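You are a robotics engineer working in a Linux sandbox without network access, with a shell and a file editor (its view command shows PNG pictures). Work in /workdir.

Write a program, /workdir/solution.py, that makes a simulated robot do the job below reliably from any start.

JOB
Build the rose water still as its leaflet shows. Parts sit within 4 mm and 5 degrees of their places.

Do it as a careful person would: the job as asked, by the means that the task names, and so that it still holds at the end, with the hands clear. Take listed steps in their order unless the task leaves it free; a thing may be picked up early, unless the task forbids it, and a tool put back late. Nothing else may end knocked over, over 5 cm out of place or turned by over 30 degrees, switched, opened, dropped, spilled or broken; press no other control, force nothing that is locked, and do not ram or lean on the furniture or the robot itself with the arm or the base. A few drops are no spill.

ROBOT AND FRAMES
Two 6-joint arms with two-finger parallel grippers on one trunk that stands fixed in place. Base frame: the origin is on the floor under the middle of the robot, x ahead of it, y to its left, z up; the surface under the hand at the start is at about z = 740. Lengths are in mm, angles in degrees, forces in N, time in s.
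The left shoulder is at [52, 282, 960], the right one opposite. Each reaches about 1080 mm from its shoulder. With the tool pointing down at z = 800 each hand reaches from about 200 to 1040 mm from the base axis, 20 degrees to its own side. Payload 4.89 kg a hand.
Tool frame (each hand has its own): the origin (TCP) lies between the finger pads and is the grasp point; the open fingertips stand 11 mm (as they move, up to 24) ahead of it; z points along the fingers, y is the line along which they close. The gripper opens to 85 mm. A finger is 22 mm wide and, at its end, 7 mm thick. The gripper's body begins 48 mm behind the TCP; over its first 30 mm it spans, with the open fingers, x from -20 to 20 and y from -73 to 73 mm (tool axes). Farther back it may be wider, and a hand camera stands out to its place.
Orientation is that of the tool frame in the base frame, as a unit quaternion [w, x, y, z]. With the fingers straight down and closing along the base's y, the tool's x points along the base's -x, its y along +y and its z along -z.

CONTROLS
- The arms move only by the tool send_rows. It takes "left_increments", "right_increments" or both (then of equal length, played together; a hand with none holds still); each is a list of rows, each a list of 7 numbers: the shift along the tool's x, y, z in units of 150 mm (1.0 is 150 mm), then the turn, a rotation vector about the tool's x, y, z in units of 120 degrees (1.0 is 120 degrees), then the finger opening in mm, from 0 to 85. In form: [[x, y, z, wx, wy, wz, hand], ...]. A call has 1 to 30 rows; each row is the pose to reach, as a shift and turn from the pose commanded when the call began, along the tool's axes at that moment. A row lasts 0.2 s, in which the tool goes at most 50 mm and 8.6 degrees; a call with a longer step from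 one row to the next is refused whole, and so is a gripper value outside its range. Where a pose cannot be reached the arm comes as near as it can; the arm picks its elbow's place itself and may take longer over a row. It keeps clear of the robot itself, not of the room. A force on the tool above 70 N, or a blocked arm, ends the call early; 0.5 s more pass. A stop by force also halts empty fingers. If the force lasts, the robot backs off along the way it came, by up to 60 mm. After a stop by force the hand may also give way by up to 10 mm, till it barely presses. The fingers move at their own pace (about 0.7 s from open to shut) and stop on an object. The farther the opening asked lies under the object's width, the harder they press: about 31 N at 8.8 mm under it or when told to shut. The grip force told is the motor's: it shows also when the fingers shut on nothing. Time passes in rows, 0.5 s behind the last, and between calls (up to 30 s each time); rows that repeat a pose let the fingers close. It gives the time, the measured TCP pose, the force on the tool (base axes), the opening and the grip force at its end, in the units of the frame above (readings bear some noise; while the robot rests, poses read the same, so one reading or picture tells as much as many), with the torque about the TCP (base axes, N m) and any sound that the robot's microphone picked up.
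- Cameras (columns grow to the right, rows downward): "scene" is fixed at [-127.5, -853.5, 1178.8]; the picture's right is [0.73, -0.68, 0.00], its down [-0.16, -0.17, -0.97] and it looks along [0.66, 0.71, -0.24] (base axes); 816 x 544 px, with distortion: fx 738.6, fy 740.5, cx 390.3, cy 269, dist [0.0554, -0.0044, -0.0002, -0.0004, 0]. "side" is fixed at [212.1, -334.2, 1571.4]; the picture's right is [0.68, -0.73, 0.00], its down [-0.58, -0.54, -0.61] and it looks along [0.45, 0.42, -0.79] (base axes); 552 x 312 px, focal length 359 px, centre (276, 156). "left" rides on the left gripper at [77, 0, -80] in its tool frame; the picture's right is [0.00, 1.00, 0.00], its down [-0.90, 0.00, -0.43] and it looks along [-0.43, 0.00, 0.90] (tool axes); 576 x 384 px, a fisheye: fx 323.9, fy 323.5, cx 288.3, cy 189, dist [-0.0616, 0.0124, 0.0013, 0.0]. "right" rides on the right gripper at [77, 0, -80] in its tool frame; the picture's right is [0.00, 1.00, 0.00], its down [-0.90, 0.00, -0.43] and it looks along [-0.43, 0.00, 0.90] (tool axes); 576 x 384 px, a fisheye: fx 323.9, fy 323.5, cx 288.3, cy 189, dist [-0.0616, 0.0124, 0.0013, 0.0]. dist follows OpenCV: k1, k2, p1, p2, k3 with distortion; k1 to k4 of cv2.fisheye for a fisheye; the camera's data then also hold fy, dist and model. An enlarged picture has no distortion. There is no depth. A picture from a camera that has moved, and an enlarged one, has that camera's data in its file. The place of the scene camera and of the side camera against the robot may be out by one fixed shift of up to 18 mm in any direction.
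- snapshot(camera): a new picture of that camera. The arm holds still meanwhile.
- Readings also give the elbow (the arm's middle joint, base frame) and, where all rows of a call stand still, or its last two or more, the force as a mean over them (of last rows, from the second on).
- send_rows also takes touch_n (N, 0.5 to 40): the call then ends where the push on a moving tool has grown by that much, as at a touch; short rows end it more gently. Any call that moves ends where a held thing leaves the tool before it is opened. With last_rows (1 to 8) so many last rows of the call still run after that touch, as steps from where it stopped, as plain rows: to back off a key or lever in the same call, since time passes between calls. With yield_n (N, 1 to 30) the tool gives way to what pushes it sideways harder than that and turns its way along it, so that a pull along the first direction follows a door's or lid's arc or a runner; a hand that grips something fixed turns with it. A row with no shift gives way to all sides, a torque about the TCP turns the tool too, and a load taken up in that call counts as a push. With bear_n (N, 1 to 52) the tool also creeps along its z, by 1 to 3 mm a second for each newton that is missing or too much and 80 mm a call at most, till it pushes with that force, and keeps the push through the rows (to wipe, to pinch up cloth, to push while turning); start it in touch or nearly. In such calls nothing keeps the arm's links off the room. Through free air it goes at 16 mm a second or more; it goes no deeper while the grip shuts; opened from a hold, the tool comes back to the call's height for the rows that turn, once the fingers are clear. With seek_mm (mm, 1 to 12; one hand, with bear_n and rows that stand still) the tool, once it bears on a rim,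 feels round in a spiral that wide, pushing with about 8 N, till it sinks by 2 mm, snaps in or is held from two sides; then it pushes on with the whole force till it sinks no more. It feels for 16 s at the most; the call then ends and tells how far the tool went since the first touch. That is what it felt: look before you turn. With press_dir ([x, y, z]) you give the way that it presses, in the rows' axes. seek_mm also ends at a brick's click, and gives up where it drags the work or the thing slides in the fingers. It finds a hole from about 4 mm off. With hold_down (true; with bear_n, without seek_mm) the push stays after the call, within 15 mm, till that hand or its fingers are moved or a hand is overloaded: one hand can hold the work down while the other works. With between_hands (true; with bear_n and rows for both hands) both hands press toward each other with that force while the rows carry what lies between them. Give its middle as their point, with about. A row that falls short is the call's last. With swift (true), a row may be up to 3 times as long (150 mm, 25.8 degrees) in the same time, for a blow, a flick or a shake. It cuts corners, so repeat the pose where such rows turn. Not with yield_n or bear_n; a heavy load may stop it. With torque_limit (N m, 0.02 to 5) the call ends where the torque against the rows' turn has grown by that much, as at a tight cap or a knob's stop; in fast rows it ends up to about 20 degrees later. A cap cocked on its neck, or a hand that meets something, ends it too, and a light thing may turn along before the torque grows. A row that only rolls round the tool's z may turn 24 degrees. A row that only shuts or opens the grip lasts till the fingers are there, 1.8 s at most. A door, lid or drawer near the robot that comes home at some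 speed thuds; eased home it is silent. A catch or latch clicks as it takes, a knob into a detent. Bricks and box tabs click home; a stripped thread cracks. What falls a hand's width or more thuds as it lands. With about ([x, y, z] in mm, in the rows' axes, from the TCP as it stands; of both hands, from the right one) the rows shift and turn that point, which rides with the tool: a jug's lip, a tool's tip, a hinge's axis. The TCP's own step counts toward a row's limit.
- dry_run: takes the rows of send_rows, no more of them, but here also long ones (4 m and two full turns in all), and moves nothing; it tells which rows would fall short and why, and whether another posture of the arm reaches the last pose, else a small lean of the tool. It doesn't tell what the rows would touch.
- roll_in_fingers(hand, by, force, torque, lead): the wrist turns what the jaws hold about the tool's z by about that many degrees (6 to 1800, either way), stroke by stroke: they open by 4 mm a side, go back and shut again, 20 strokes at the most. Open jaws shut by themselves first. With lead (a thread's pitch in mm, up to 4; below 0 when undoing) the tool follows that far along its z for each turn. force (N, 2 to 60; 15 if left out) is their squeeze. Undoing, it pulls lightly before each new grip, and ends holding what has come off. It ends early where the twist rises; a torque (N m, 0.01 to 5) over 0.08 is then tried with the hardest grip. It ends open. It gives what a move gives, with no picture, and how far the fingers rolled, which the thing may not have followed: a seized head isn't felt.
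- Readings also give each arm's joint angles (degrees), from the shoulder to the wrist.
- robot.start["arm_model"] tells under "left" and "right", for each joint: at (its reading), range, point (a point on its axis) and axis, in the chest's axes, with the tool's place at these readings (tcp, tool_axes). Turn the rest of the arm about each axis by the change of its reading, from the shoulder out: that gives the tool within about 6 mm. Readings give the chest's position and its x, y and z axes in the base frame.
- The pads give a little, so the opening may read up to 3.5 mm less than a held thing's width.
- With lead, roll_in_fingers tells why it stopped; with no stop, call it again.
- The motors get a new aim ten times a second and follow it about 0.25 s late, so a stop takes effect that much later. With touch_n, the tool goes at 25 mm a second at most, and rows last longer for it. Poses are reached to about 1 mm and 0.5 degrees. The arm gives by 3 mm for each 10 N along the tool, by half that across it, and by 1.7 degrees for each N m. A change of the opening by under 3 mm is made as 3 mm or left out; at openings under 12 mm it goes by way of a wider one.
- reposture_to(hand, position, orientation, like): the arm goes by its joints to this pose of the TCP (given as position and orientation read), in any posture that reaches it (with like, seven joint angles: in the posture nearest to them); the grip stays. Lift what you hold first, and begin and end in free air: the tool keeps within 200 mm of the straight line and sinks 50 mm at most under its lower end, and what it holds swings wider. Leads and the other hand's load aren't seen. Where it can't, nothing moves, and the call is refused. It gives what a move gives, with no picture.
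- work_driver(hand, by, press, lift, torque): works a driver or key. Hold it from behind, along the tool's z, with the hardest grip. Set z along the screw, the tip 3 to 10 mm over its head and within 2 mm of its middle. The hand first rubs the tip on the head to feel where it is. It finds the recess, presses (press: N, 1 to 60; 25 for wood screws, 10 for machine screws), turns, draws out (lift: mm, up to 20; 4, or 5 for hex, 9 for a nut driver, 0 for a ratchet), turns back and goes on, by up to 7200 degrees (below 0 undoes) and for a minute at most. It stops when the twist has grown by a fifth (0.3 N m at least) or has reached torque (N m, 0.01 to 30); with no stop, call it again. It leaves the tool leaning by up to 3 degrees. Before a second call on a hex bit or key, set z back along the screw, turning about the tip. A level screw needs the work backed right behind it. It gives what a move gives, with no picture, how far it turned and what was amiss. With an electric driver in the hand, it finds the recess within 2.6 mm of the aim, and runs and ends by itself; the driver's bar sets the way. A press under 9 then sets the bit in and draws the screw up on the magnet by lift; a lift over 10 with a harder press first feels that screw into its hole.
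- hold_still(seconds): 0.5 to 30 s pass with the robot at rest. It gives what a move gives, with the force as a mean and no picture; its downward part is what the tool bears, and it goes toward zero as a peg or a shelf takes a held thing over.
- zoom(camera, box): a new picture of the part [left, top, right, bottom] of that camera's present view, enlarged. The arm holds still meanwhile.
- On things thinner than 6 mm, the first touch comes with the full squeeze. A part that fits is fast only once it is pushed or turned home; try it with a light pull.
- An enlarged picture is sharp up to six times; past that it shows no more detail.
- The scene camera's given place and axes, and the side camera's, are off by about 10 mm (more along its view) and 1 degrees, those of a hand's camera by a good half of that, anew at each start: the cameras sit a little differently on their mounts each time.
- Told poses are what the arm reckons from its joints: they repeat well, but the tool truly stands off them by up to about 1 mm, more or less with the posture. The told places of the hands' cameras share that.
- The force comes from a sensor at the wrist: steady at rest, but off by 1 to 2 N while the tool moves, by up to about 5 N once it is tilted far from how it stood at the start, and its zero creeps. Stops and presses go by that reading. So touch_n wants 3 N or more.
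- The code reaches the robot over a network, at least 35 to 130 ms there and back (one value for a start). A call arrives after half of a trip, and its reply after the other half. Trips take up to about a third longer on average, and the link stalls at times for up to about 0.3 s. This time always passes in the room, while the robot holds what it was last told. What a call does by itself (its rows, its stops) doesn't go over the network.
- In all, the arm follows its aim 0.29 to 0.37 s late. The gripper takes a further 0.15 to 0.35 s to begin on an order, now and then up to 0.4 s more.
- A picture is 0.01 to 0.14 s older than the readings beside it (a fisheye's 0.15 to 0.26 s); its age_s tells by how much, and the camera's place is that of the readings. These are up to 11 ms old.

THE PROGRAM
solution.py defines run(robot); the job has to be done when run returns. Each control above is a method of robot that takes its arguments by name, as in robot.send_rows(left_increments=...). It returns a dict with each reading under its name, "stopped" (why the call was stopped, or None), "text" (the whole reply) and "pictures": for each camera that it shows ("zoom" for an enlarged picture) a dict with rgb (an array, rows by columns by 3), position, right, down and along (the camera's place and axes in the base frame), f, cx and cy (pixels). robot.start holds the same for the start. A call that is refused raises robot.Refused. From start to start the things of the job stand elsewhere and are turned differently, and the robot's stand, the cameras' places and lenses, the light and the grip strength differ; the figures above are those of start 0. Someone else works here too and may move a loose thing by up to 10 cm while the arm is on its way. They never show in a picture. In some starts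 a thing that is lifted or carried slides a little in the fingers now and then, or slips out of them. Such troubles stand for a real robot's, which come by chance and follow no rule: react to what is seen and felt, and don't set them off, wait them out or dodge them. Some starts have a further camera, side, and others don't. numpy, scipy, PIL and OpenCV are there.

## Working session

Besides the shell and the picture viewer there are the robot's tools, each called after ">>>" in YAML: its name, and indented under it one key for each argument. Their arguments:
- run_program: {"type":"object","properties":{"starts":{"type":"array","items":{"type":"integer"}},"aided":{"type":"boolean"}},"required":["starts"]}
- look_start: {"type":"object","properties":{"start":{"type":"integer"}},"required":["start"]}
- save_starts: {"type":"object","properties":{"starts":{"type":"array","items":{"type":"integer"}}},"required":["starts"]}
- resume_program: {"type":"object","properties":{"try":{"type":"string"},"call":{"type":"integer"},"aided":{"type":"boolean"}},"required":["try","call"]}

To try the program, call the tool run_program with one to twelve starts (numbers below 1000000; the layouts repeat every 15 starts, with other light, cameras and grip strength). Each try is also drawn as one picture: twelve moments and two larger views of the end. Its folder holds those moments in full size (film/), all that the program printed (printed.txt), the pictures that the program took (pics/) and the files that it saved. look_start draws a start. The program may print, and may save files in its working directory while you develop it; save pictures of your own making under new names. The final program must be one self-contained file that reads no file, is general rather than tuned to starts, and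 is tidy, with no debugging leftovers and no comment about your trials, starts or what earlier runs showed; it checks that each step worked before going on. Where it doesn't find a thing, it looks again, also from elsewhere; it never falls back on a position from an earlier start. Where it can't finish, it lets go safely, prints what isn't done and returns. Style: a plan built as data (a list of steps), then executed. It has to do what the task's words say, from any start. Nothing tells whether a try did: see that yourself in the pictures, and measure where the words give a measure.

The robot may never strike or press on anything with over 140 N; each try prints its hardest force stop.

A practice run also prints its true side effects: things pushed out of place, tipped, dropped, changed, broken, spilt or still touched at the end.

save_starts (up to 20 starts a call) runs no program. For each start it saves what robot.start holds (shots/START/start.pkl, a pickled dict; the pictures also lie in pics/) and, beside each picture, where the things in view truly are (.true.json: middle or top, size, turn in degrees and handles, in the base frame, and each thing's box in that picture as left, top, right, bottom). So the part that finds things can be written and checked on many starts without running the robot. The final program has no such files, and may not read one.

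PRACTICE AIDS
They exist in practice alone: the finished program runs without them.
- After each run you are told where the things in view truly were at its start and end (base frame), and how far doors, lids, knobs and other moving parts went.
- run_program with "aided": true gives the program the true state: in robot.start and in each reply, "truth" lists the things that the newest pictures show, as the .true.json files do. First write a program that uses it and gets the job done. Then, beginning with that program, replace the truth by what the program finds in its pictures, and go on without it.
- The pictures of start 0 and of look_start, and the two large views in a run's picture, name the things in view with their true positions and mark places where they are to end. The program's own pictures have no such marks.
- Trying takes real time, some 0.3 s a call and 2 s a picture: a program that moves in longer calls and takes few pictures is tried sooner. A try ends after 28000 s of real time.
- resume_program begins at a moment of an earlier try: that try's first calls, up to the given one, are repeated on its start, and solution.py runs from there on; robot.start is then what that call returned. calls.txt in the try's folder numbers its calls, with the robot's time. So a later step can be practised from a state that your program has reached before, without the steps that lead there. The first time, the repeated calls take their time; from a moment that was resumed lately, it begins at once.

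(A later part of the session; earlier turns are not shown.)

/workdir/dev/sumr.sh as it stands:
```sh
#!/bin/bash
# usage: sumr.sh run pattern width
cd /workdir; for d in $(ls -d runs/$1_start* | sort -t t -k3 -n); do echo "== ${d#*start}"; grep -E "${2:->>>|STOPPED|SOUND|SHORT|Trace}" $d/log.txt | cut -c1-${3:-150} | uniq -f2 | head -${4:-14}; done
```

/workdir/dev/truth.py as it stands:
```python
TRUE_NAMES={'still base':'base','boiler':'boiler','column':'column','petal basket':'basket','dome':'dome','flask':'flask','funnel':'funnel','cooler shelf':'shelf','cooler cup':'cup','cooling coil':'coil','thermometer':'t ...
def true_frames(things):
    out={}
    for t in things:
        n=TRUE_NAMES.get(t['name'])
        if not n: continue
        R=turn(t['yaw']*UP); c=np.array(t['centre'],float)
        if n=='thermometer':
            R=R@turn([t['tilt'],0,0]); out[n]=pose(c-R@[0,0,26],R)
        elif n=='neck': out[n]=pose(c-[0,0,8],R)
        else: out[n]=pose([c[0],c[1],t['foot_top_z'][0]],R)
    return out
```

>>> run_program:
  starts: [207,114,123,124,125,126,127,128]
  aided: true

```text
start 207: the program ran to its end; ended at 1532 s after 642 calls; force stops 0; side effects: none; picture: runs/021_start207/film.png
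truly, at the start (base frame, mm): still base middle [849.0, 89.0, 798.0], turned -83.0 degrees; boiler middle [783.0, 372.0, 772.0], turned 14.0 degrees; column middle [678.0, 177.0, 764.0], turned -70.0 degrees; petal basket middle [544.0, 221.0, 765.0], turned 105.0 degrees; dome middle [686.0, 519.0, 769.0], turned 18.0 degrees; flask middle [572.0, -88.0, 767.0], turned -53.0 degrees; funnel middle [657.0, -32.0, 755.0], turned -57.0 degrees; cooler shelf middle [654.0, -225.0, 756.0], turned -93.0 degrees; cooler cup middle [962.0, -268.0, 768.0], turned -35.0 degrees; cooling coil middle [851.0, -114.0, 804.0], turned -81.0 degrees; thermometer middle [808.0, -280.0, 750.0], turned 118.0 degrees; swan neck middle [932.0, 401.0, 798.0], turned -92.0 degrees; shelf rest middle [654.0, -225.0, 746.0], turned -93.0 degrees; neck block middle [931.0, 386.0, 765.0], turned -92.0 degrees
truly, at the end (base frame, mm): still base middle [849.0, 89.0, 798.0], turned -83.0 degrees; boiler middle [842.0, 151.0, 800.0], turned -1.0 degrees; column middle [842.0, 150.0, 849.0], turned -84.0 degrees; petal basket middle [842.0, 151.0, 861.0], turned 95.0 degrees; dome middle [842.0, 151.0, 894.0], turned -12.0 degrees; flask middle [859.0, 22.0, 781.0], turned -35.0 degrees; funnel middle [859.0, 22.0, 812.0], turned -42.0 degrees; cooler shelf middle [858.0, 22.0, 844.0], turned -82.0 degrees; cooler cup middle [858.0, 21.0, 869.0], turned -20.0 degrees; cooling coil middle [858.0, 22.0, 873.0], turned -84.0 degrees; thermometer middle [842.0, 150.0, 950.0], turned 121.0 degrees; swan neck middle [850.0, 87.0, 931.0], turned -83.0 degrees; tray middle [670.0, -685.0, 754.0], turned -90.0 degrees; end cap middle [690.0, 715.0, 747.0], turned -90.0 degrees; bush middle [690.0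, 770.0, 744.0], turned -90.0 degrees
Setback: the hand met something by the column.
Setback: the basket slipped out of the fingers.
Setback: the thermometer is not where it was seen.
Setback: the thermometer slipped out of the fingers.
The still is built.

start 114: the program ran to its end; ended at 1063 s after 464 calls; force stops 0; side effects: none; picture: runs/021_start114/film.png
truly, at the start (base frame, mm): still base middle [704.0, 199.0, 798.0], turned -179.0 degrees; boiler middle [662.0, 378.0, 772.0], turned 3.0 degrees; column middle [1017.0, 389.0, 764.0], turned 115.0 degrees; petal basket middle [626.0, 547.0, 765.0], turned -100.0 degrees; dome middle [760.0, 341.0, 769.0], turned -99.0 degrees; flask middle [844.0, 39.0, 767.0], turned -162.0 degrees; funnel middle [739.0, 49.0, 755.0], turned 165.0 degrees; cooler shelf middle [794.0, -242.0, 756.0], turned -98.0 degrees; cooler cup middle [617.0, -14.0, 768.0], turned -4.0 degrees; cooling coil middle [809.0, -58.0, 804.0], turned -82.0 degrees; thermometer middle [572.0, -162.0, 750.0], turned -125.0 degrees; swan neck middle [865.0, 420.0, 798.0], turned -90.0 degrees; drive gear middle [715.0, 695.0, 774.0], turned -90.0 degrees; coil block middle [813.0, -85.0, 761.0], turned -82.0 degrees; end cap middle [640.0, 765.0, 747.0], turned -90.0 degrees; shelf rest middle [794.0, -242.0, 746.0], turned -98.0 degrees
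truly, at the end (base frame, mm): still base middle [704.0, 199.0, 798.0], turned -179.0 degrees; boiler middle [766.0, 200.0, 800.0], turned -7.0 degrees; column middle [766.0, 200.0, 849.0], turned 117.0 degrees; petal basket middle [767.0, 200.0, 861.0], turned -96.0 degrees; dome middle [766.0, 199.0, 894.0], turned -112.0 degrees; flask middle [636.0, 198.0, 781.0], turned 153.0 degrees; funnel middle [637.0, 198.0, 812.0], turned 136.0 degrees; cooler shelf middle [636.0, 197.0, 844.0], turned 1.0 degrees; cooler cup middle [636.0, 196.0, 869.0], turned 11.0 degrees; cooling coil middle [637.0, 196.0, 873.0], turned -64.0 degrees; thermometer middle [767.0, 199.0, 950.0], turned -24.0 degrees; swan neck middle [701.0, 198.0, 931.0], turned -179.0 degrees; tray middle [620.0, -635.0, 754.0], turned -90.0 degrees; end cap middle [640.0, 765.0, 747.0], turned -90.0 degrees; drive gear middle [715.0, 695.0, 774.0], turned -90.0 degrees; bush middle [640.0, 820.0, 744.0], turned -90.0 degrees
Setback: the boiler slipped out of the fingers.
Setback: the basket slipped out of the fingers.
Setback: the dome is not where it was seen.
Setback: the thermometer slipped out of the fingers.
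The still is built.

start 123: the program ran to its end; ended at 1042 s after 465 calls; force stops 0; side effects: none; picture: runs/021_start123/film.png
truly, at the start (base frame, mm): still base middle [875.0, 139.0, 798.0], turned -88.0 degrees; boiler middle [725.0, 301.0, 772.0], turned -96.0 degrees; column middle [842.0, 363.0, 764.0], turned 9.0 degrees; petal basket middle [883.0, 537.0, 765.0], turned -63.0 degrees; dome middle [793.0, 466.0, 769.0], turned -101.0 degrees; flask middle [657.0, -30.0, 767.0], turned -126.0 degrees; funnel middle [706.0, 78.0, 755.0], turned 7.0 degrees; cooler shelf middle [805.0, -199.0, 756.0], turned -101.0 degrees; cooler cup middle [613.0, 58.0, 768.0], turned -84.0 degrees; cooling coil middle [916.0, -78.0, 804.0], turned -88.0 degrees; thermometer middle [711.0, 161.0, 750.0], turned -130.0 degrees; swan neck middle [991.0, 449.0, 798.0], turned -90.0 degrees; neck block middle [991.0, 435.0, 765.0], turned -90.0 degrees; drive gear middle [815.0, 695.0, 774.0], turned -90.0 degrees; shelf rest middle [805.0, -199.0, 746.0], turned -101.0 degrees
truly, at the end (base frame, mm): still base middle [875.0, 139.0, 798.0], turned -88.0 degrees; boiler middle [873.0, 200.0, 800.0], turned -95.0 degrees; column middle [873.0, 201.0, 849.0], turned -126.0 degrees; petal basket middle [874.0, 201.0, 861.0], turned -81.0 degrees; dome middle [874.0, 200.0, 894.0], turned -116.0 degrees; flask middle [877.0, 71.0, 781.0], turned -112.0 degrees; funnel middle [877.0, 71.0, 812.0], turned 7.0 degrees; cooler shelf middle [877.0, 71.0, 844.0], turned -88.0 degrees; cooler cup middle [877.0, 70.0, 869.0], turned -84.0 degrees; cooling coil middle [878.0, 70.0, 873.0], turned -103.0 degrees; thermometer middle [873.0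, 200.0, 950.0], turned 75.0 degrees; swan neck middle [876.0, 135.0, 931.0], turned -88.0 degrees; tray middle [720.0, -635.0, 754.0], turned -90.0 degrees
Setback: the column slipped out of the fingers.
Setback: the column slipped out of the fingers.
Setback: the basket slipped out of the fingers.
The still is built.

start 124: the program ran to its end; ended at 1188 s after 529 calls; force stops 0; side effects: none; picture: runs/021_start124/film.png
truly, at the start (base frame, mm): still base middle [763.0, 44.0, 798.0], turned 175.0 degrees; boiler middle [694.0, 271.0, 772.0], turned 69.0 degrees; column middle [635.0, 402.0, 764.0], turned -84.0 degrees; petal basket middle [915.0, 191.0, 765.0], turned -92.0 degrees; dome middle [816.0, 429.0, 769.0], turned -15.0 degrees; flask middle [544.0, -181.0, 767.0], turned 153.0 degrees; funnel middle [770.0, -198.0, 755.0], turned 157.0 degrees; cooler shelf middle [772.0, -301.0, 756.0], turned -57.0 degrees; cooler cup middle [775.0, -103.0, 768.0], turned -142.0 degrees; cooling coil middle [869.0, -116.0, 804.0], turned -83.0 degrees; thermometer middle [917.0, -240.0, 750.0], turned -15.0 degrees; swan neck middle [931.0, 355.0, 798.0], turned -85.0 degrees; shelf rest middle [772.0, -301.0, 746.0], turned -57.0 degrees; neck block middle [933.0, 340.0, 765.0], turned -85.0 degrees
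truly, at the end (base frame, mm): still base middle [763.0, 44.0, 798.0], turned 175.0 degrees; boiler middle [825.0, 38.0, 800.0], turned 54.0 degrees; column middle [825.0, 38.0, 849.0], turned -114.0 degrees; petal basket middle [825.0, 37.0, 861.0], turned -99.0 degrees; dome middle [826.0, 38.0, 894.0], turned -49.0 degrees; flask middle [695.0, 50.0, 781.0], turned -163.0 degrees; funnel middle [695.0, 51.0, 812.0], turned -150.0 degrees; cooler shelf middle [695.0, 50.0, 844.0], turned -5.0 degrees; cooler cup middle [695.0, 51.0, 869.0], turned -127.0 degrees; cooling coil middle [696.0, 51.0, 873.0], turned -70.0 degrees; thermometer middle [826.0, 39.0, 950.0], turned 120.0 degrees; swan neck middle [761.0, 45.0, 931.0], turned 174.0 degrees; tray middle [670.0, -735.0, 754.0], turned -90.0 degrees; end cap middle [690.0, 665.0, 747.0], turned -90.0 degrees; bush middle [690.0, 720.0, 744.0], turned -90.0 degrees
Setback: the funnel sits askew in the fingers.
Setback: the basket slipped out of the fingers.
Setback: the shelf slipped out of the fingers.
Setback: the shelf slipped out of the fingers.
The still is built.

start 125: the program ran to its end; ended at 1332 s after 585 calls; force stops 0; side effects: none; picture: runs/021_start125/film.png
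truly, at the start (base frame, mm): still base middle [836.0, 6.0, 798.0], turned -84.0 degrees; boiler middle [655.0, 176.0, 772.0], turned -138.0 degrees; column middle [566.0, 375.0, 764.0], turned 104.0 degrees; petal basket middle [611.0, 47.0, 765.0], turned 78.0 degrees; dome middle [1030.0, 251.0, 769.0], turned 51.0 degrees; flask middle [673.0, -160.0, 767.0], turned -142.0 degrees; funnel middle [616.0, -47.0, 755.0], turned 144.0 degrees; cooler shelf middle [853.0, -373.0, 756.0], turned -117.0 degrees; cooler cup middle [645.0, -437.0, 768.0], turned 101.0 degrees; cooling coil middle [895.0, -178.0, 804.0], turned -97.0 degrees; thermometer middle [743.0, -325.0, 750.0], turned -63.0 degrees; swan neck middle [846.0, 305.0, 798.0], turned -95.0 degrees; neck block middle [845.0, 290.0, 765.0], turned -95.0 degrees
truly, at the end (base frame, mm): still base middle [836.0, 6.0, 798.0], turned -84.0 degrees; boiler middle [830.0, 68.0, 800.0], turned -139.0 degrees; column middle [830.0, 68.0, 849.0], turned 73.0 degrees; petal basket middle [831.0, 69.0, 861.0], turned 90.0 degrees; dome middle [831.0, 68.0, 894.0], turned -9.0 degrees; flask middle [844.0, -62.0, 781.0], turned -96.0 degrees; funnel middle [844.0, -62.0, 812.0], turned 144.0 degrees; cooler shelf middle [844.0, -62.0, 844.0], turned -84.0 degrees; cooler cup middle [845.0, -61.0, 869.0], turned 130.0 degrees; cooling coil middle [845.0, -61.0, 873.0], turned -82.0 degrees; thermometer middle [831.0, 67.0, 950.0], turned 146.0 degrees; swan neck middle [838.0, 3.0, 931.0], turned -84.0 degrees; tray middle [670.0, -785.0, 754.0], turned -90.0 degrees
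Setback: the flask is not where it was seen.
Setback: the flask slipped out of the fingers.
Setback: the flask slipped out of the fingers.
Setback: the basket slipped out of the fingers.
Setback: the cup slipped out of the fingers.
Setback: the thermometer slipped out of the fingers.
The still is built.

start 126: the program ran to its end; ended at 971 s after 414 calls; force stops 0; side effects: none; picture: runs/021_start126/film.png
truly, at the start (base frame, mm): still base middle [586.0, -172.0, 798.0], turned 175.0 degrees; boiler middle [518.0, 259.0, 772.0], turned 3.0 degrees; column middle [833.0, 117.0, 764.0], turned 11.0 degrees; petal basket middle [675.0, 293.0, 765.0], turned -82.0 degrees; dome middle [680.0, -9.0, 769.0], turned 125.0 degrees; flask middle [523.0, -292.0, 767.0], turned 165.0 degrees; funnel middle [895.0, -91.0, 755.0], turned -170.0 degrees; cooler shelf middle [687.0, -377.0, 756.0], turned -92.0 degrees; cooler cup middle [794.0, -4.0, 768.0], turned 63.0 degrees; cooling coil middle [782.0, -156.0, 804.0], turned -100.0 degrees; thermometer middle [894.0, -203.0, 750.0], turned 3.0 degrees; swan neck middle [859.0, 299.0, 798.0], turned -102.0 degrees; shelf rest middle [687.0, -377.0, 746.0], turned -92.0 degrees; coil block middle [777.0, -184.0, 761.0], turned -100.0 degrees; neck block middle [856.0, 285.0, 765.0], turned -102.0 degrees; drive gear middle [715.0, 545.0, 774.0], turned -90.0 degrees
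truly, at the end (base frame, mm): still base middle [586.0, -172.0, 798.0], turned 175.0 degrees; boiler middle [648.0, -178.0, 800.0], turned -26.0 degrees; column middle [649.0, -178.0, 849.0], turned -4.0 degrees; petal basket middle [650.0, -178.0, 861.0], turned -105.0 degrees; dome middle [649.0, -178.0, 894.0], turned 110.0 degrees; flask middle [519.0, -165.0, 781.0], turned -94.0 degrees; funnel middle [520.0, -165.0, 812.0], turned -140.0 degrees; cooler shelf middle [518.0, -166.0, 844.0], turned -5.0 degrees; cooler cup middle [518.0, -167.0, 869.0], turned 63.0 degrees; cooling coil middle [519.0, -166.0, 873.0], turned -100.0 degrees; thermometer middle [650.0, -178.0, 950.0], turned 106.0 degrees; swan neck middle [584.0, -172.0, 931.0], turned 175.0 degrees; tray middle [620.0, -785.0, 754.0], turned -90.0 degrees; small gear middle [715.0, 625.0, 749.0], turned -90.0 degrees; small gear middle [715.0, 700.0, 749.0], turned -90.0 degrees; drive gear middle [715.0, 545.0, 774.0], turned -90.0 degrees
Setback: the flask slipped out of the fingers.
Setback: the basket slipped out of the fingers.
The still is built.

start 127: the program ran to its end; ended at 1038 s after 439 calls; force stops 0; side effects: none; picture: runs/021_start127/film.png
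truly, at the start (base frame, mm): still base middle [906.0, 135.0, 798.0], turned 85.0 degrees; boiler middle [732.0, 341.0, 772.0], turned -133.0 degrees; column middle [642.0, 458.0, 764.0], turned 97.0 degrees; petal basket middle [770.0, 190.0, 765.0], turned 48.0 degrees; dome middle [1107.0, 430.0, 769.0], turned 81.0 degrees; flask middle [702.0, 51.0, 767.0], turned -49.0 degrees; funnel middle [675.0, 158.0, 755.0], turned -146.0 degrees; cooler shelf middle [774.0, -104.0, 756.0], turned -73.0 degrees; cooler cup middle [1064.0, -161.0, 768.0], turned 141.0 degrees; cooling coil middle [892.0, -59.0, 804.0], turned -65.0 degrees; thermometer middle [620.0, 56.0, 750.0], turned -45.0 degrees; swan neck middle [928.0, 462.0, 798.0], turned -57.0 degrees; shelf rest middle [774.0, -104.0, 746.0], turned -73.0 degrees
truly, at the end (base frame, mm): still base middle [906.0, 135.0, 798.0], turned 85.0 degrees; boiler middle [901.0, 74.0, 800.0], turned -148.0 degrees; column middle [902.0, 74.0, 849.0], turned 67.0 degrees; petal basket middle [902.0, 74.0, 861.0], turned 22.0 degrees; dome middle [903.0, 74.0, 894.0], turned 6.0 degrees; flask middle [913.0, 203.0, 781.0], turned -70.0 degrees; funnel middle [913.0, 203.0, 812.0], turned -131.0 degrees; cooler shelf middle [912.0, 203.0, 844.0], turned -95.0 degrees; cooler cup middle [911.0, 203.0, 869.0], turned 141.0 degrees; cooling coil middle [912.0, 203.0, 873.0], turned -35.0 degrees; thermometer middle [903.0, 74.0, 950.0], turned 98.0 degrees; swan neck middle [908.0, 139.0, 931.0], turned 86.0 degrees; tray middle [720.0, -635.0, 754.0], turned -90.0 degrees
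Setback: the flask slipped out of the fingers.
Setback: the basket slipped out of the fingers.
The still is built.

start 128: the program ran to its end; ended at 920 s after 403 calls; force stops 0; side effects: none; picture: runs/021_start128/film.png
truly, at the start (base frame, mm): still base middle [721.0, 66.0, 798.0], turned 165.0 degrees; boiler middle [708.0, 351.0, 772.0], turned -89.0 degrees; column middle [502.0, 137.0, 764.0], turned -97.0 degrees; petal basket middle [693.0, 489.0, 765.0], turned -149.0 degrees; dome middle [545.0, 443.0, 769.0], turned -164.0 degrees; flask middle [555.0, -108.0, 767.0], turned 44.0 degrees; funnel middle [869.0, -138.0, 755.0], turned -57.0 degrees; cooler shelf middle [613.0, -240.0, 756.0], turned -93.0 degrees; cooler cup middle [935.0, -280.0, 768.0], turned 166.0 degrees; cooling coil middle [755.0, -83.0, 804.0], turned -103.0 degrees; thermometer middle [737.0, -309.0, 750.0], turned 61.0 degrees; swan neck middle [890.0, 302.0, 798.0], turned -97.0 degrees; shelf rest middle [613.0, -240.0, 746.0], turned -93.0 degrees; coil block middle [748.0, -111.0, 761.0], turned -103.0 degrees; neck block middle [889.0, 287.0, 765.0], turned -97.0 degrees
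truly, at the end (base frame, mm): still base middle [721.0, 66.0, 798.0], turned 165.0 degrees; boiler middle [781.0, 50.0, 800.0], turned -104.0 degrees; column middle [781.0, 51.0, 849.0], turned -97.0 degrees; petal basket middle [781.0, 51.0, 861.0], turned -179.0 degrees; dome middle [781.0, 50.0, 894.0], turned 166.0 degrees; flask middle [656.0, 84.0, 781.0], turned 13.0 degrees; funnel middle [655.0, 84.0, 812.0], turned -26.0 degrees; cooler shelf middle [655.0, 85.0, 844.0], turned -15.0 degrees; cooler cup middle [655.0, 85.0, 869.0], turned -164.0 degrees; cooling coil middle [656.0, 85.0, 873.0], turned -89.0 degrees; thermometer middle [781.0, 50.0, 950.0], turned 120.0 degrees; swan neck middle [718.0, 68.0, 931.0], turned 164.0 degrees; tray middle [620.0, -685.0, 754.0], turned -90.0 degrees; end cap middle [640.0, 715.0, 747.0], turned -90.0 degrees; bush middle [640.0, 770.0, 744.0], turned -90.0 degrees; drive gear middle [715.0, 645.0, 774.0], turned -90.0 degrees
Setback: the flask slipped out of the fingers.
Setback: the basket slipped out of the fingers.
The still is built.
```

```bash
cd /workdir && dev/sumr.sh 021 'FORCED|LOCATED|left the|Trace|SHORT' 105 16 | sed 's/    / /; s/STOPPED send_rows stopped in row//' ; grep -vE 'inspect|climb' runs/021_start207/log.txt | cut -c1-140 | grep -B4 -A5 'met something'; grep -vE 'inspect|climb' runs/021_start124/log.txt | cut -c1-140 | grep -B6 'askew'
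```

```text
== 114
[ 137]  5 (left hand): the held thing left the tool; the commanded pos
[ 188] LOCATED boiler err [ 0.3  0.6 -0.3] tilt 0 z 1 true tilt 0
[ 386] FORCED DROP basket [624.3 481.  926.7] tilt 49
[ 438] LOCATED basket err [ 0.3  0.5 -0.1] tilt 0 z 0 true tilt 0
[ 559] LOCATED dome err [-0.2 -0.1  0.2] tilt 0 z 1 true tilt 0
[ 882] FORCED DROP thermometer [ 583.3 -150.9  794.2] tilt 45
[ 994] LOCATED thermometer err [-0.8  1.   0.1] tilt 90 z 1 true tilt 90
== 123
[ 228] FORCED DROP column [854.9 330.  865. ] tilt 52
[ 280] LOCATED column err [-0.  -0.   0.1] tilt 0 z 1 true tilt 0
[ 341]  7 (left hand): the held thing left the tool; the commanded pos
[ 415] LOCATED column err [ 0.  -0.3 -0.1] tilt 90 z 1 true tilt 90
[ 567] FORCED DROP basket [876.7 538.3 824. ] tilt 6
[ 622] LOCATED basket err [-0.2 -0.1  0.3] tilt 0 z 1 true tilt 0
== 124
[ 343] LOCATED funnel err [-0.2  0.6  0.1] tilt 0 z 1 true tilt 0
[ 421] FORCED DROP basket [942.7 190.7 820.9] tilt 27
[ 469] LOCATED basket err [-0.2  0.9 -0.4] tilt 90 z 1 true tilt 90
[ 535] LOCATED basket err [-0.4  0.4 -0.3] tilt 90 z 1 true tilt 90
[ 665] FORCED DROP shelf [ 761.9 -290.8  883.8] tilt 52
[ 719] LOCATED shelf err [-0.1  0.1  0.7] tilt 163 z 1 true tilt 16
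[ 754]  21 (right hand): the held thing left the tool; the commanded p
[ 822] LOCATED shelf err [ 0.   0.8 -0.3] tilt 18 z 1 true tilt 18
[1036]  6 (right hand): the held thing left the tool; the commanded po
== 125
[ 233] LOCATED flask err [-0.   0.4 -0.4] tilt 0 z 1 true tilt 0
[ 264]  6 (right hand): the held thing left the tool; the commanded po
[ 273] LOCATED flask err [ 0.2  0.2 -0.1] tilt 0 z 1 true tilt 0
[ 303] FORCED DROP flask [ 736.6 -193.1  770.6] tilt 29
[ 369] LOCATED flask err [ 0.1  0.  -0.2] tilt 0 z 1 true tilt 0
[ 584] FORCED DROP basket [632.1  18.8 847.4] tilt 35
[ 634] LOCATED basket err [0.8 0.6 0.2] tilt 0 z 1 true tilt 0
[ 887]  4 (right hand): the held thing left the tool; the commanded po
[ 934] LOCATED cup err [0.1 0.4 0. ] tilt 0 z 1 true tilt 0
[1143] FORCED DROP thermometer [ 766.  -315.5 1036.8] tilt 71
[1196] LOCATED thermometer err [-0.2 -0.1 -0.1] tilt 180 z 1 true tilt 180
[1278] LOCATED thermometer err [-0.1 -0.4 -0.5] tilt 90 z 1 true tilt 90
== 126
[ 196] FORCED DROP flask [ 520.4 -229.7  880. ] tilt 0
[ 250] LOCATED flask err [ 0.1 -0.9 -0.4] tilt 89 z 0 true tilt 90
[ 498] FORCED DROP basket [692.4  89.8 921.3] tilt 7
[ 550] LOCATED basket err [-0.1 -0.5  0.2] tilt 0 z 1 true tilt 0
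== 127
[ 192] FORCED DROP flask [789.1 100.9 887.5] tilt 26
[ 249] LOCATED flask err [ 0.2  1.1 -0.6] tilt 90 z 1 true tilt 90
[ 379] LOCATED flask err [-0.4  0.5  0.2] tilt 91 z 1 true tilt 90
[ 554] FORCED DROP basket [769.  194.2 802.2] tilt 0
[ 579] LOCATED basket err [ 0.   1.1 -0.5] tilt 0 z 1 true tilt 0
== 128
[ 196] FORCED DROP flask [ 539.3 -112.9  826.8] tilt 14
[ 246] LOCATED flask err [0.6 0.8 0.2] tilt 90 z 1 true tilt 90
[ 463] FORCED DROP basket [782.1 295.  926.7] tilt 26
[ 515] LOCATED basket err [-0.8 -0.2  0.1] tilt 0 z 1 true tilt 0
== 207
[ 305] LOCATED column err [0.2 0.5 0.1] tilt 0 z 1 true tilt 0
[ 456]  16 (left hand): the held thing left the tool; the commanded po
[ 460] FORCED DROP basket [668.3 154.5 939.2] tilt 47
[ 516] LOCATED basket err [ 0.4 -0.1  0. ] tilt 0 z 1 true tilt 0
[1328] LOCATED thermometer err [ 1.2 -1.2  0.5] tilt 71 z 2 true tilt 71
[1365] FORCED DROP thermometer [ 744.9 -302.5  982.3] tilt 47
[1419] LOCATED thermometer err [ 1.1 -2.   0.5] tilt 71 z 2 true tilt 71
[ 232]    PUSHED flask 1.5 -> 1.0
[ 233]    fit011 sight_fitted flask  sup 0.48/0.62* n268 d[0.7 0.2 2.5] a0.2 err [-0.4 -0.2  0.8] tilt 0
[ 233] PICK column left cost 0.0 tilt 0 call 94 real 348
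[ 241]    fit012 sight_part  column sup 0.59*/0.60 n229 d[-0.3 -0.2  1.5] a0.0 err [ 0.4 -0.3  0.3] tilt 0
[ 252] >>> Setback: the hand met something by the column.
[ 252] LOCATE column call 101
[ 290]    finds016 column 5 views 0.35@688,246/0 0.34@688,245/171 0.34@688,246/173 0.34@688,246/173 0.33@688,246/176 truth [688.0, 246.0, 76
[ 305]    LOCATED column err [0.2 0.5 0.1] tilt 0 z 1 true tilt 0
[ 345] PICK column left cost 0.0 tilt 0 call 142 real 473
[ 352]    fit055 sight_part  column sup 0.60*/0.60 n228 d[-0.2 -0.1  0.4] a0.0 err [0.  0.4 0.5] tilt 0
[ 305]    fit019 sight_part  funnel sup 0.71*/0.72 n123 d[0.1 0.1 0.1] a0.0 err [ 0.5  0.4 -0.6] tilt 0
[ 309]    held width 33.6 force [ 0.1 -1.  -0.2]
[ 318]    fit020 sight_load  funnel sup 0.06/0.09*/0.09/0.12 n111 d[ 0.5  0.4 -0.9] a4.4 err [ -2.2  -2.7 -43.7] tilt 4
[ 318] PUT DOWN call 138
[ 324]    fit021 sight_load  funnel sup 0.07/0.14*/0.15/0.13 n99 d[1.2 0.5 2.5] a1.6 err [ -2.5  -0.6 -39.5] tilt 2
[ 329]    lower: -15.6 above, force [-0.4 -1.   0.6] call 142
[ 334] >>> Setback: the funnel sits askew in the fingers.
```

```bash
cd /workdir; cat dev/build.sh; wc -l src/*.py; grep -E 'thermo' runs/021_start207/log.txt | head -60
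```

```text
#!/bin/bash
# usage: build.sh [final | extra hook files...]
cd /workdir
cat src/*.py > solution.py
if [ "$1" != final ]; then (echo; cat dev/truth.py dev/hooks.py "$@") >> solution.py; fi
python3 -c "import ast;ast.parse(open('solution.py').read())" && wc -l solution.py
    16 src/a_head.py
   131 src/b_kin.py
   113 src/c_arm.py
   201 src/d_shapes.py
   180 src/e_kit.py
   259 src/f_view.py
   309 src/g_find.py
   225 src/h_plan.py
   549 src/i_job.py
  1983 total
[  85]    finds001 thermometer 14 views 0.28@778,734/71 0.25@810,-280/70 0.20@751,706/70 0.20@763,707/71 0.18@773,712/71 truth [808.0, -280.0, 750.0] 71
[ 921] PICK thermometer left cost 4.0 tilt 16 call 406 real 1400
[ 933]    fit158 sight_part  thermo sup 0.13*/0.14 n104 d[1.2 1.3 0.5] a0.0 err [ -28.  1015.5   -0.7] tilt 71
[ 933] >>> Setback: the thermometer is not where it was seen.
[ 933] LOCATE thermometer call 412
[ 943]    fit159 inspect     thermo sup 0.11*/0.11 n266 d[5.1 0.8 0.3] a0.4 err [ -24.1 1015.    -1. ] tilt 71
[ 943]    fit160 climb       thermo sup 0.14*/0.12 n281 d[ 0.6 -0.1 -4.7] a8.4 err [ -23.5 1015.    -5.7] tilt 79
[ 943]    fit161 climb       thermo sup 0.14*/0.13 n280 d[-0.3  0.   2.1] a2.0 err [ -23.8 1015.    -3.6] tilt 80
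[ 967]    finds162 thermometer 5 views 0.17@761,811/55 0.16@784,714/80 0.16@752,798/66 0.16@757,786/78 0.15@770,783/84 truth [808.0, -280.0, 750.0] 71
[ 984]    fit163 inspect     thermo sup 0.13*/0.13 n294 d[-1.2  1.2  0.3] a0.2 err [-24.7 995.9  -2. ] tilt 80
[ 984]    fit164 inspect     thermo sup 0.13*/0.15 n237 d[ 0.3 -0.8 -0.5] a0.3 err [ -49.  1012.9   -4.2] tilt 70
[ 984]    fit165 inspect     thermo sup 0.10*/0.12 n275 d[-0.4 -0.7 -0.2] a0.7 err [ -32.8 1002.6   -1.6] tilt 70
[ 984]    fit166 inspect     thermo sup 0.10*/0.10 n296 d[-2.9  2.4 -0.9] a0.5 err [ -65.2 1010.5   -5. ] tilt 72
[ 984]    fit167 inspect     thermo sup 0.12*/0.12 n288 d[ 5.   2.3 -0.4] a0.1 err [-24.1 992.    4.5] tilt 90
[ 984]    fit168 inspect     thermo sup 0.08/0.13* n234 d[5.1 4.9 0.7] a4.5 err [ -52.4 1021.2   -0.6] tilt 71
[ 984]    fit169 inspect     thermo sup 0.15*/0.12 n247 d[ 0.2  1.6 -0.7] a0.0 err [ -37.  1010.5   14.1] tilt 180
[ 984]    fit170 inspect     thermo sup 0.11*/0.11 n242 d[ 0.7 -0.8 -0.5] a0.1 err [-40.3 994.3  21.6] tilt 170
[ 984]    fit171 inspect     thermo sup 0.09*/0.11 n235 d[ 0.2  1.1 -0.3] a1.5 err [ -37.8 1012.5   -1.5] tilt 71
[ 984]    fit172 inspect     thermo sup 0.08*/0.10 n249 d[-2.2 -2.2 -0.6] a1.4 err [ -45.1 1008.3   -1.8] tilt 71
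[ 984]    fit173 inspect     thermo sup 0.10*/0.09 n276 d[-3.7  4.2 -0.8] a4.3 err [ -50.8 1012.2   -2.1] tilt 71
[ 984]    fit174 inspect     thermo sup 0.09*/0.08 n291 d[-2.8  0.6 -0.3] a1.1 err [ -53.  1004.9   -1.5] tilt 71
[ 984]    fit175 inspect     thermo sup 0.11*/0.09 n300 d[-5.1 -3.6 -0.7] a0.2 err [-57.  996.1  -1.9] tilt 71
[ 984]    fit176 inspect     thermo sup 0.08/0.11* n318 d[-9.3  0.9  0. ] a0.9 err [-61.2 995.7  -1.2] tilt 71
[ 984]    fit177 inspect     thermo sup 0.08*/0.09 n291 d[-2.4  0.8 -0.9] a1.9 err [-52.6 991.   -2.1] tilt 71
[ 984]    fit178 inspect     thermo sup 0.07*/0.07 n288 d[-2.4 -0.9 -0.4] a0.7 err [-49.5 985.5  -1.6] tilt 71
[ 984]    fit179 inspect     thermo sup 0.09*/0.09 n280 d[-1.   2.3 -0.1] a0.6 err [-43.8 986.3  -1.3] tilt 71
[ 984]    fit180 inspect     thermo sup 0.10*/0.13 n274 d[ 3.2  3.  -0.5] a1.2 err [-34.7 986.2  -1.7] tilt 71
[ 984]    fit181 inspect     thermo sup 0.11*/0.12 n275 d[-2.8  1.9 -0.6] a1.1 err [-35.9 985.9  -1.8] tilt 71
[ 984]    fit182 inspect     thermo sup 0.11*/0.10 n271 d[-0.4  2.9 -1.1] a2.3 err [-29.3 989.4  -2.3] tilt 71
[ 984]    fit183 inspect     thermo sup 0.10*/0.12 n276 d[0.7 0.4 0.5] a1.8 err [-25.1 990.6  -0.8] tilt 71
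[ 984]    fit184 inspect     thermo sup 0.12*/0.12 n290 d[-0.6  0.1  0.1] a0.2 err [-24.7 994.9  -1.1] tilt 71
[ 984]    fit185 inspect     thermo sup 0.10*/0.11 n285 d[-1.2  4.8 -0.4] a3.2 err [ -25.3 1004.5   -1.6] tilt 71
[ 984]    fit186 inspect     thermo sup 0.09*/0.11 n274 d[ 2.4 -4.1 -1.1] a1.2 err [ -23.3 1000.2   -2.3] tilt 71
[ 984]    fit187 inspect     thermo sup 0.10*/0.11 n245 d[-0.4 -4.1  0. ] a1.3 err [ -29.3 1003.9   -1.2] tilt 71
[ 984]    fit188 inspect     thermo sup 0.13*/0.12 n232 d[ 0.  -3.6  0.9] a1.1 err [ -33.1 1006.9   -0.4] tilt 71
[ 984]    fit189 inspect     thermo sup 0.15*/0.11 n256 d[-1.8 -1.8  0.2] a1.2 err [ -39.7 1010.4    5. ] tilt 90
[ 984]    fit190 inspect     thermo sup 0.09*/0.11 n254 d[-4.1 -0.6  0.3] a0.2 err [ -47.2 1010.7    5.1] tilt 90
[ 984]    fit191 inspect     thermo sup 0.08*/0.07 n270 d[-2.8  0.6  0.3] a3.0 err [ -50.3 1009.3    5.1] tilt 90
[ 984]    fit192 inspect     thermo sup 0.06/0.09* n275 d[-12.2   1.2   0. ] a7.1 err [ -63.1 1005.9    4.9] tilt 90
[ 984]    fit193 inspect     thermo sup 0.08/0.13* n287 d[-9.  -3.1 -1.2] a5.3 err [-61.7 996.7   3.6] tilt 90
[ 984]    fit194 inspect     thermo sup 0.10*/0.08 n274 d[-0.1 -1.1 -0.2] a1.6 err [-52.8 993.5   4.6] tilt 90
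[ 984]    fit195 inspect     thermo sup 0.11*/0.11 n269 d[-3.  -0.4 -0.3] a3.5 err [-53.9 989.3   4.5] tilt 90
[ 984]    fit196 inspect     thermo sup 0.08*/0.08 n267 d[-2.4  1.3 -0.7] a2.2 err [-49.9 987.    4.1] tilt 90
[ 984]    fit197 inspect     thermo sup 0.10*/0.08 n258 d[-1.4 -2.3  0. ] a0.8 err [-44.4 980.9   4.9] tilt 90
[ 984]    fit198 inspect     thermo sup 0.10*/0.10 n275 d[ 0.3 -1.3 -0.4] a1.4 err [-37.6 981.    4.4] tilt 90
[ 984]    fit199 inspect     thermo sup 0.11*/0.11 n268 d[-1.3  2.4 -0.4] a0.1 err [-34.1 985.6   4.4] tilt 90
[ 984]    fit200 inspect     thermo sup 0.07/0.10* n286 d[-3.8  3.  -0.5] a9.8 err [-32.1 988.8   4.3] tilt 90
[ 984]    fit201 inspect     thermo sup 0.07*/0.08 n284 d[ 0.8  3.8 -0.3] a0.4 err [-24.3 993.6   4.5] tilt 90
[ 984]    fit202 inspect     thermo sup 0.12*/0.11 n293 d[-0.9  3.  -0.1] a0.0 err [-24.1 997.7   4.8] tilt 90
[ 984]    fit203 inspect     thermo sup 0.09/0.15* n306 d[ -2.2 -14.7   0.2] a8.0 err [-25.5 985.1   5. ] tilt 90
[ 984]    fit204 inspect     thermo sup 0.09*/0.09 n289 d[ 4.8 -0.6 -0.3] a2.1 err [ -20.3 1004.1    4.6] tilt 90
[ 984]    fit205 inspect     thermo sup 0.11*/0.10 n290 d[ 4.4  0.9 -0.4] a1.6 err [ -24.  1009.6    4.4] tilt 90
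[ 984]    fit206 inspect     thermo sup 0.10*/0.12 n270 d[-1.8 -2.9  0.1] a1.9 err [ -34.7 1008.4    5. ] tilt 90
[ 984]    fit207 inspect     thermo sup 0.13*/0.14 n246 d[-1.1  2.3 -0.6] a0.0 err [-39.1 999.6  14.2] tilt 180
[ 984]    fit208 climb       thermo sup 0.15*/0.16 n246 d[-0.5 -0.1  0.4] a1.0 err [ -37.6 1010.4   14.5] tilt 179
[ 984]    fit209 climb       thermo sup 0.15*/0.12 n304 d[ 0.3 -0.1  1.1] a3.6 err [-25.2 985.1   6.1] tilt 86
[ 984]    fit210 climb       thermo sup 0.14*/0.13 n259 d[ 0.5 -0.1 -1.7] a0.8 err [ -39.2 1010.3    3.3] tilt 90
[ 984]    fit211 climb       thermo sup 0.11*/0.11 n242 d[ 1.1 -0.3 -1.9] a6.3 err [ -47.9 1012.6   -6.1] tilt 70
[1005]    fit212 inspect     thermo sup 0.11*/0.12 n221 d[ 2.3 -3.7  0.7] a1.5 err [ -43.8 1087.9   -9.9] tilt 56
[1005]    fit213 inspect     thermo sup 0.12*/0.11 n286 d[-0.   1.6 -0.8] a3.0 err [ -50.3 1068.1  -10.1] tilt 78
```

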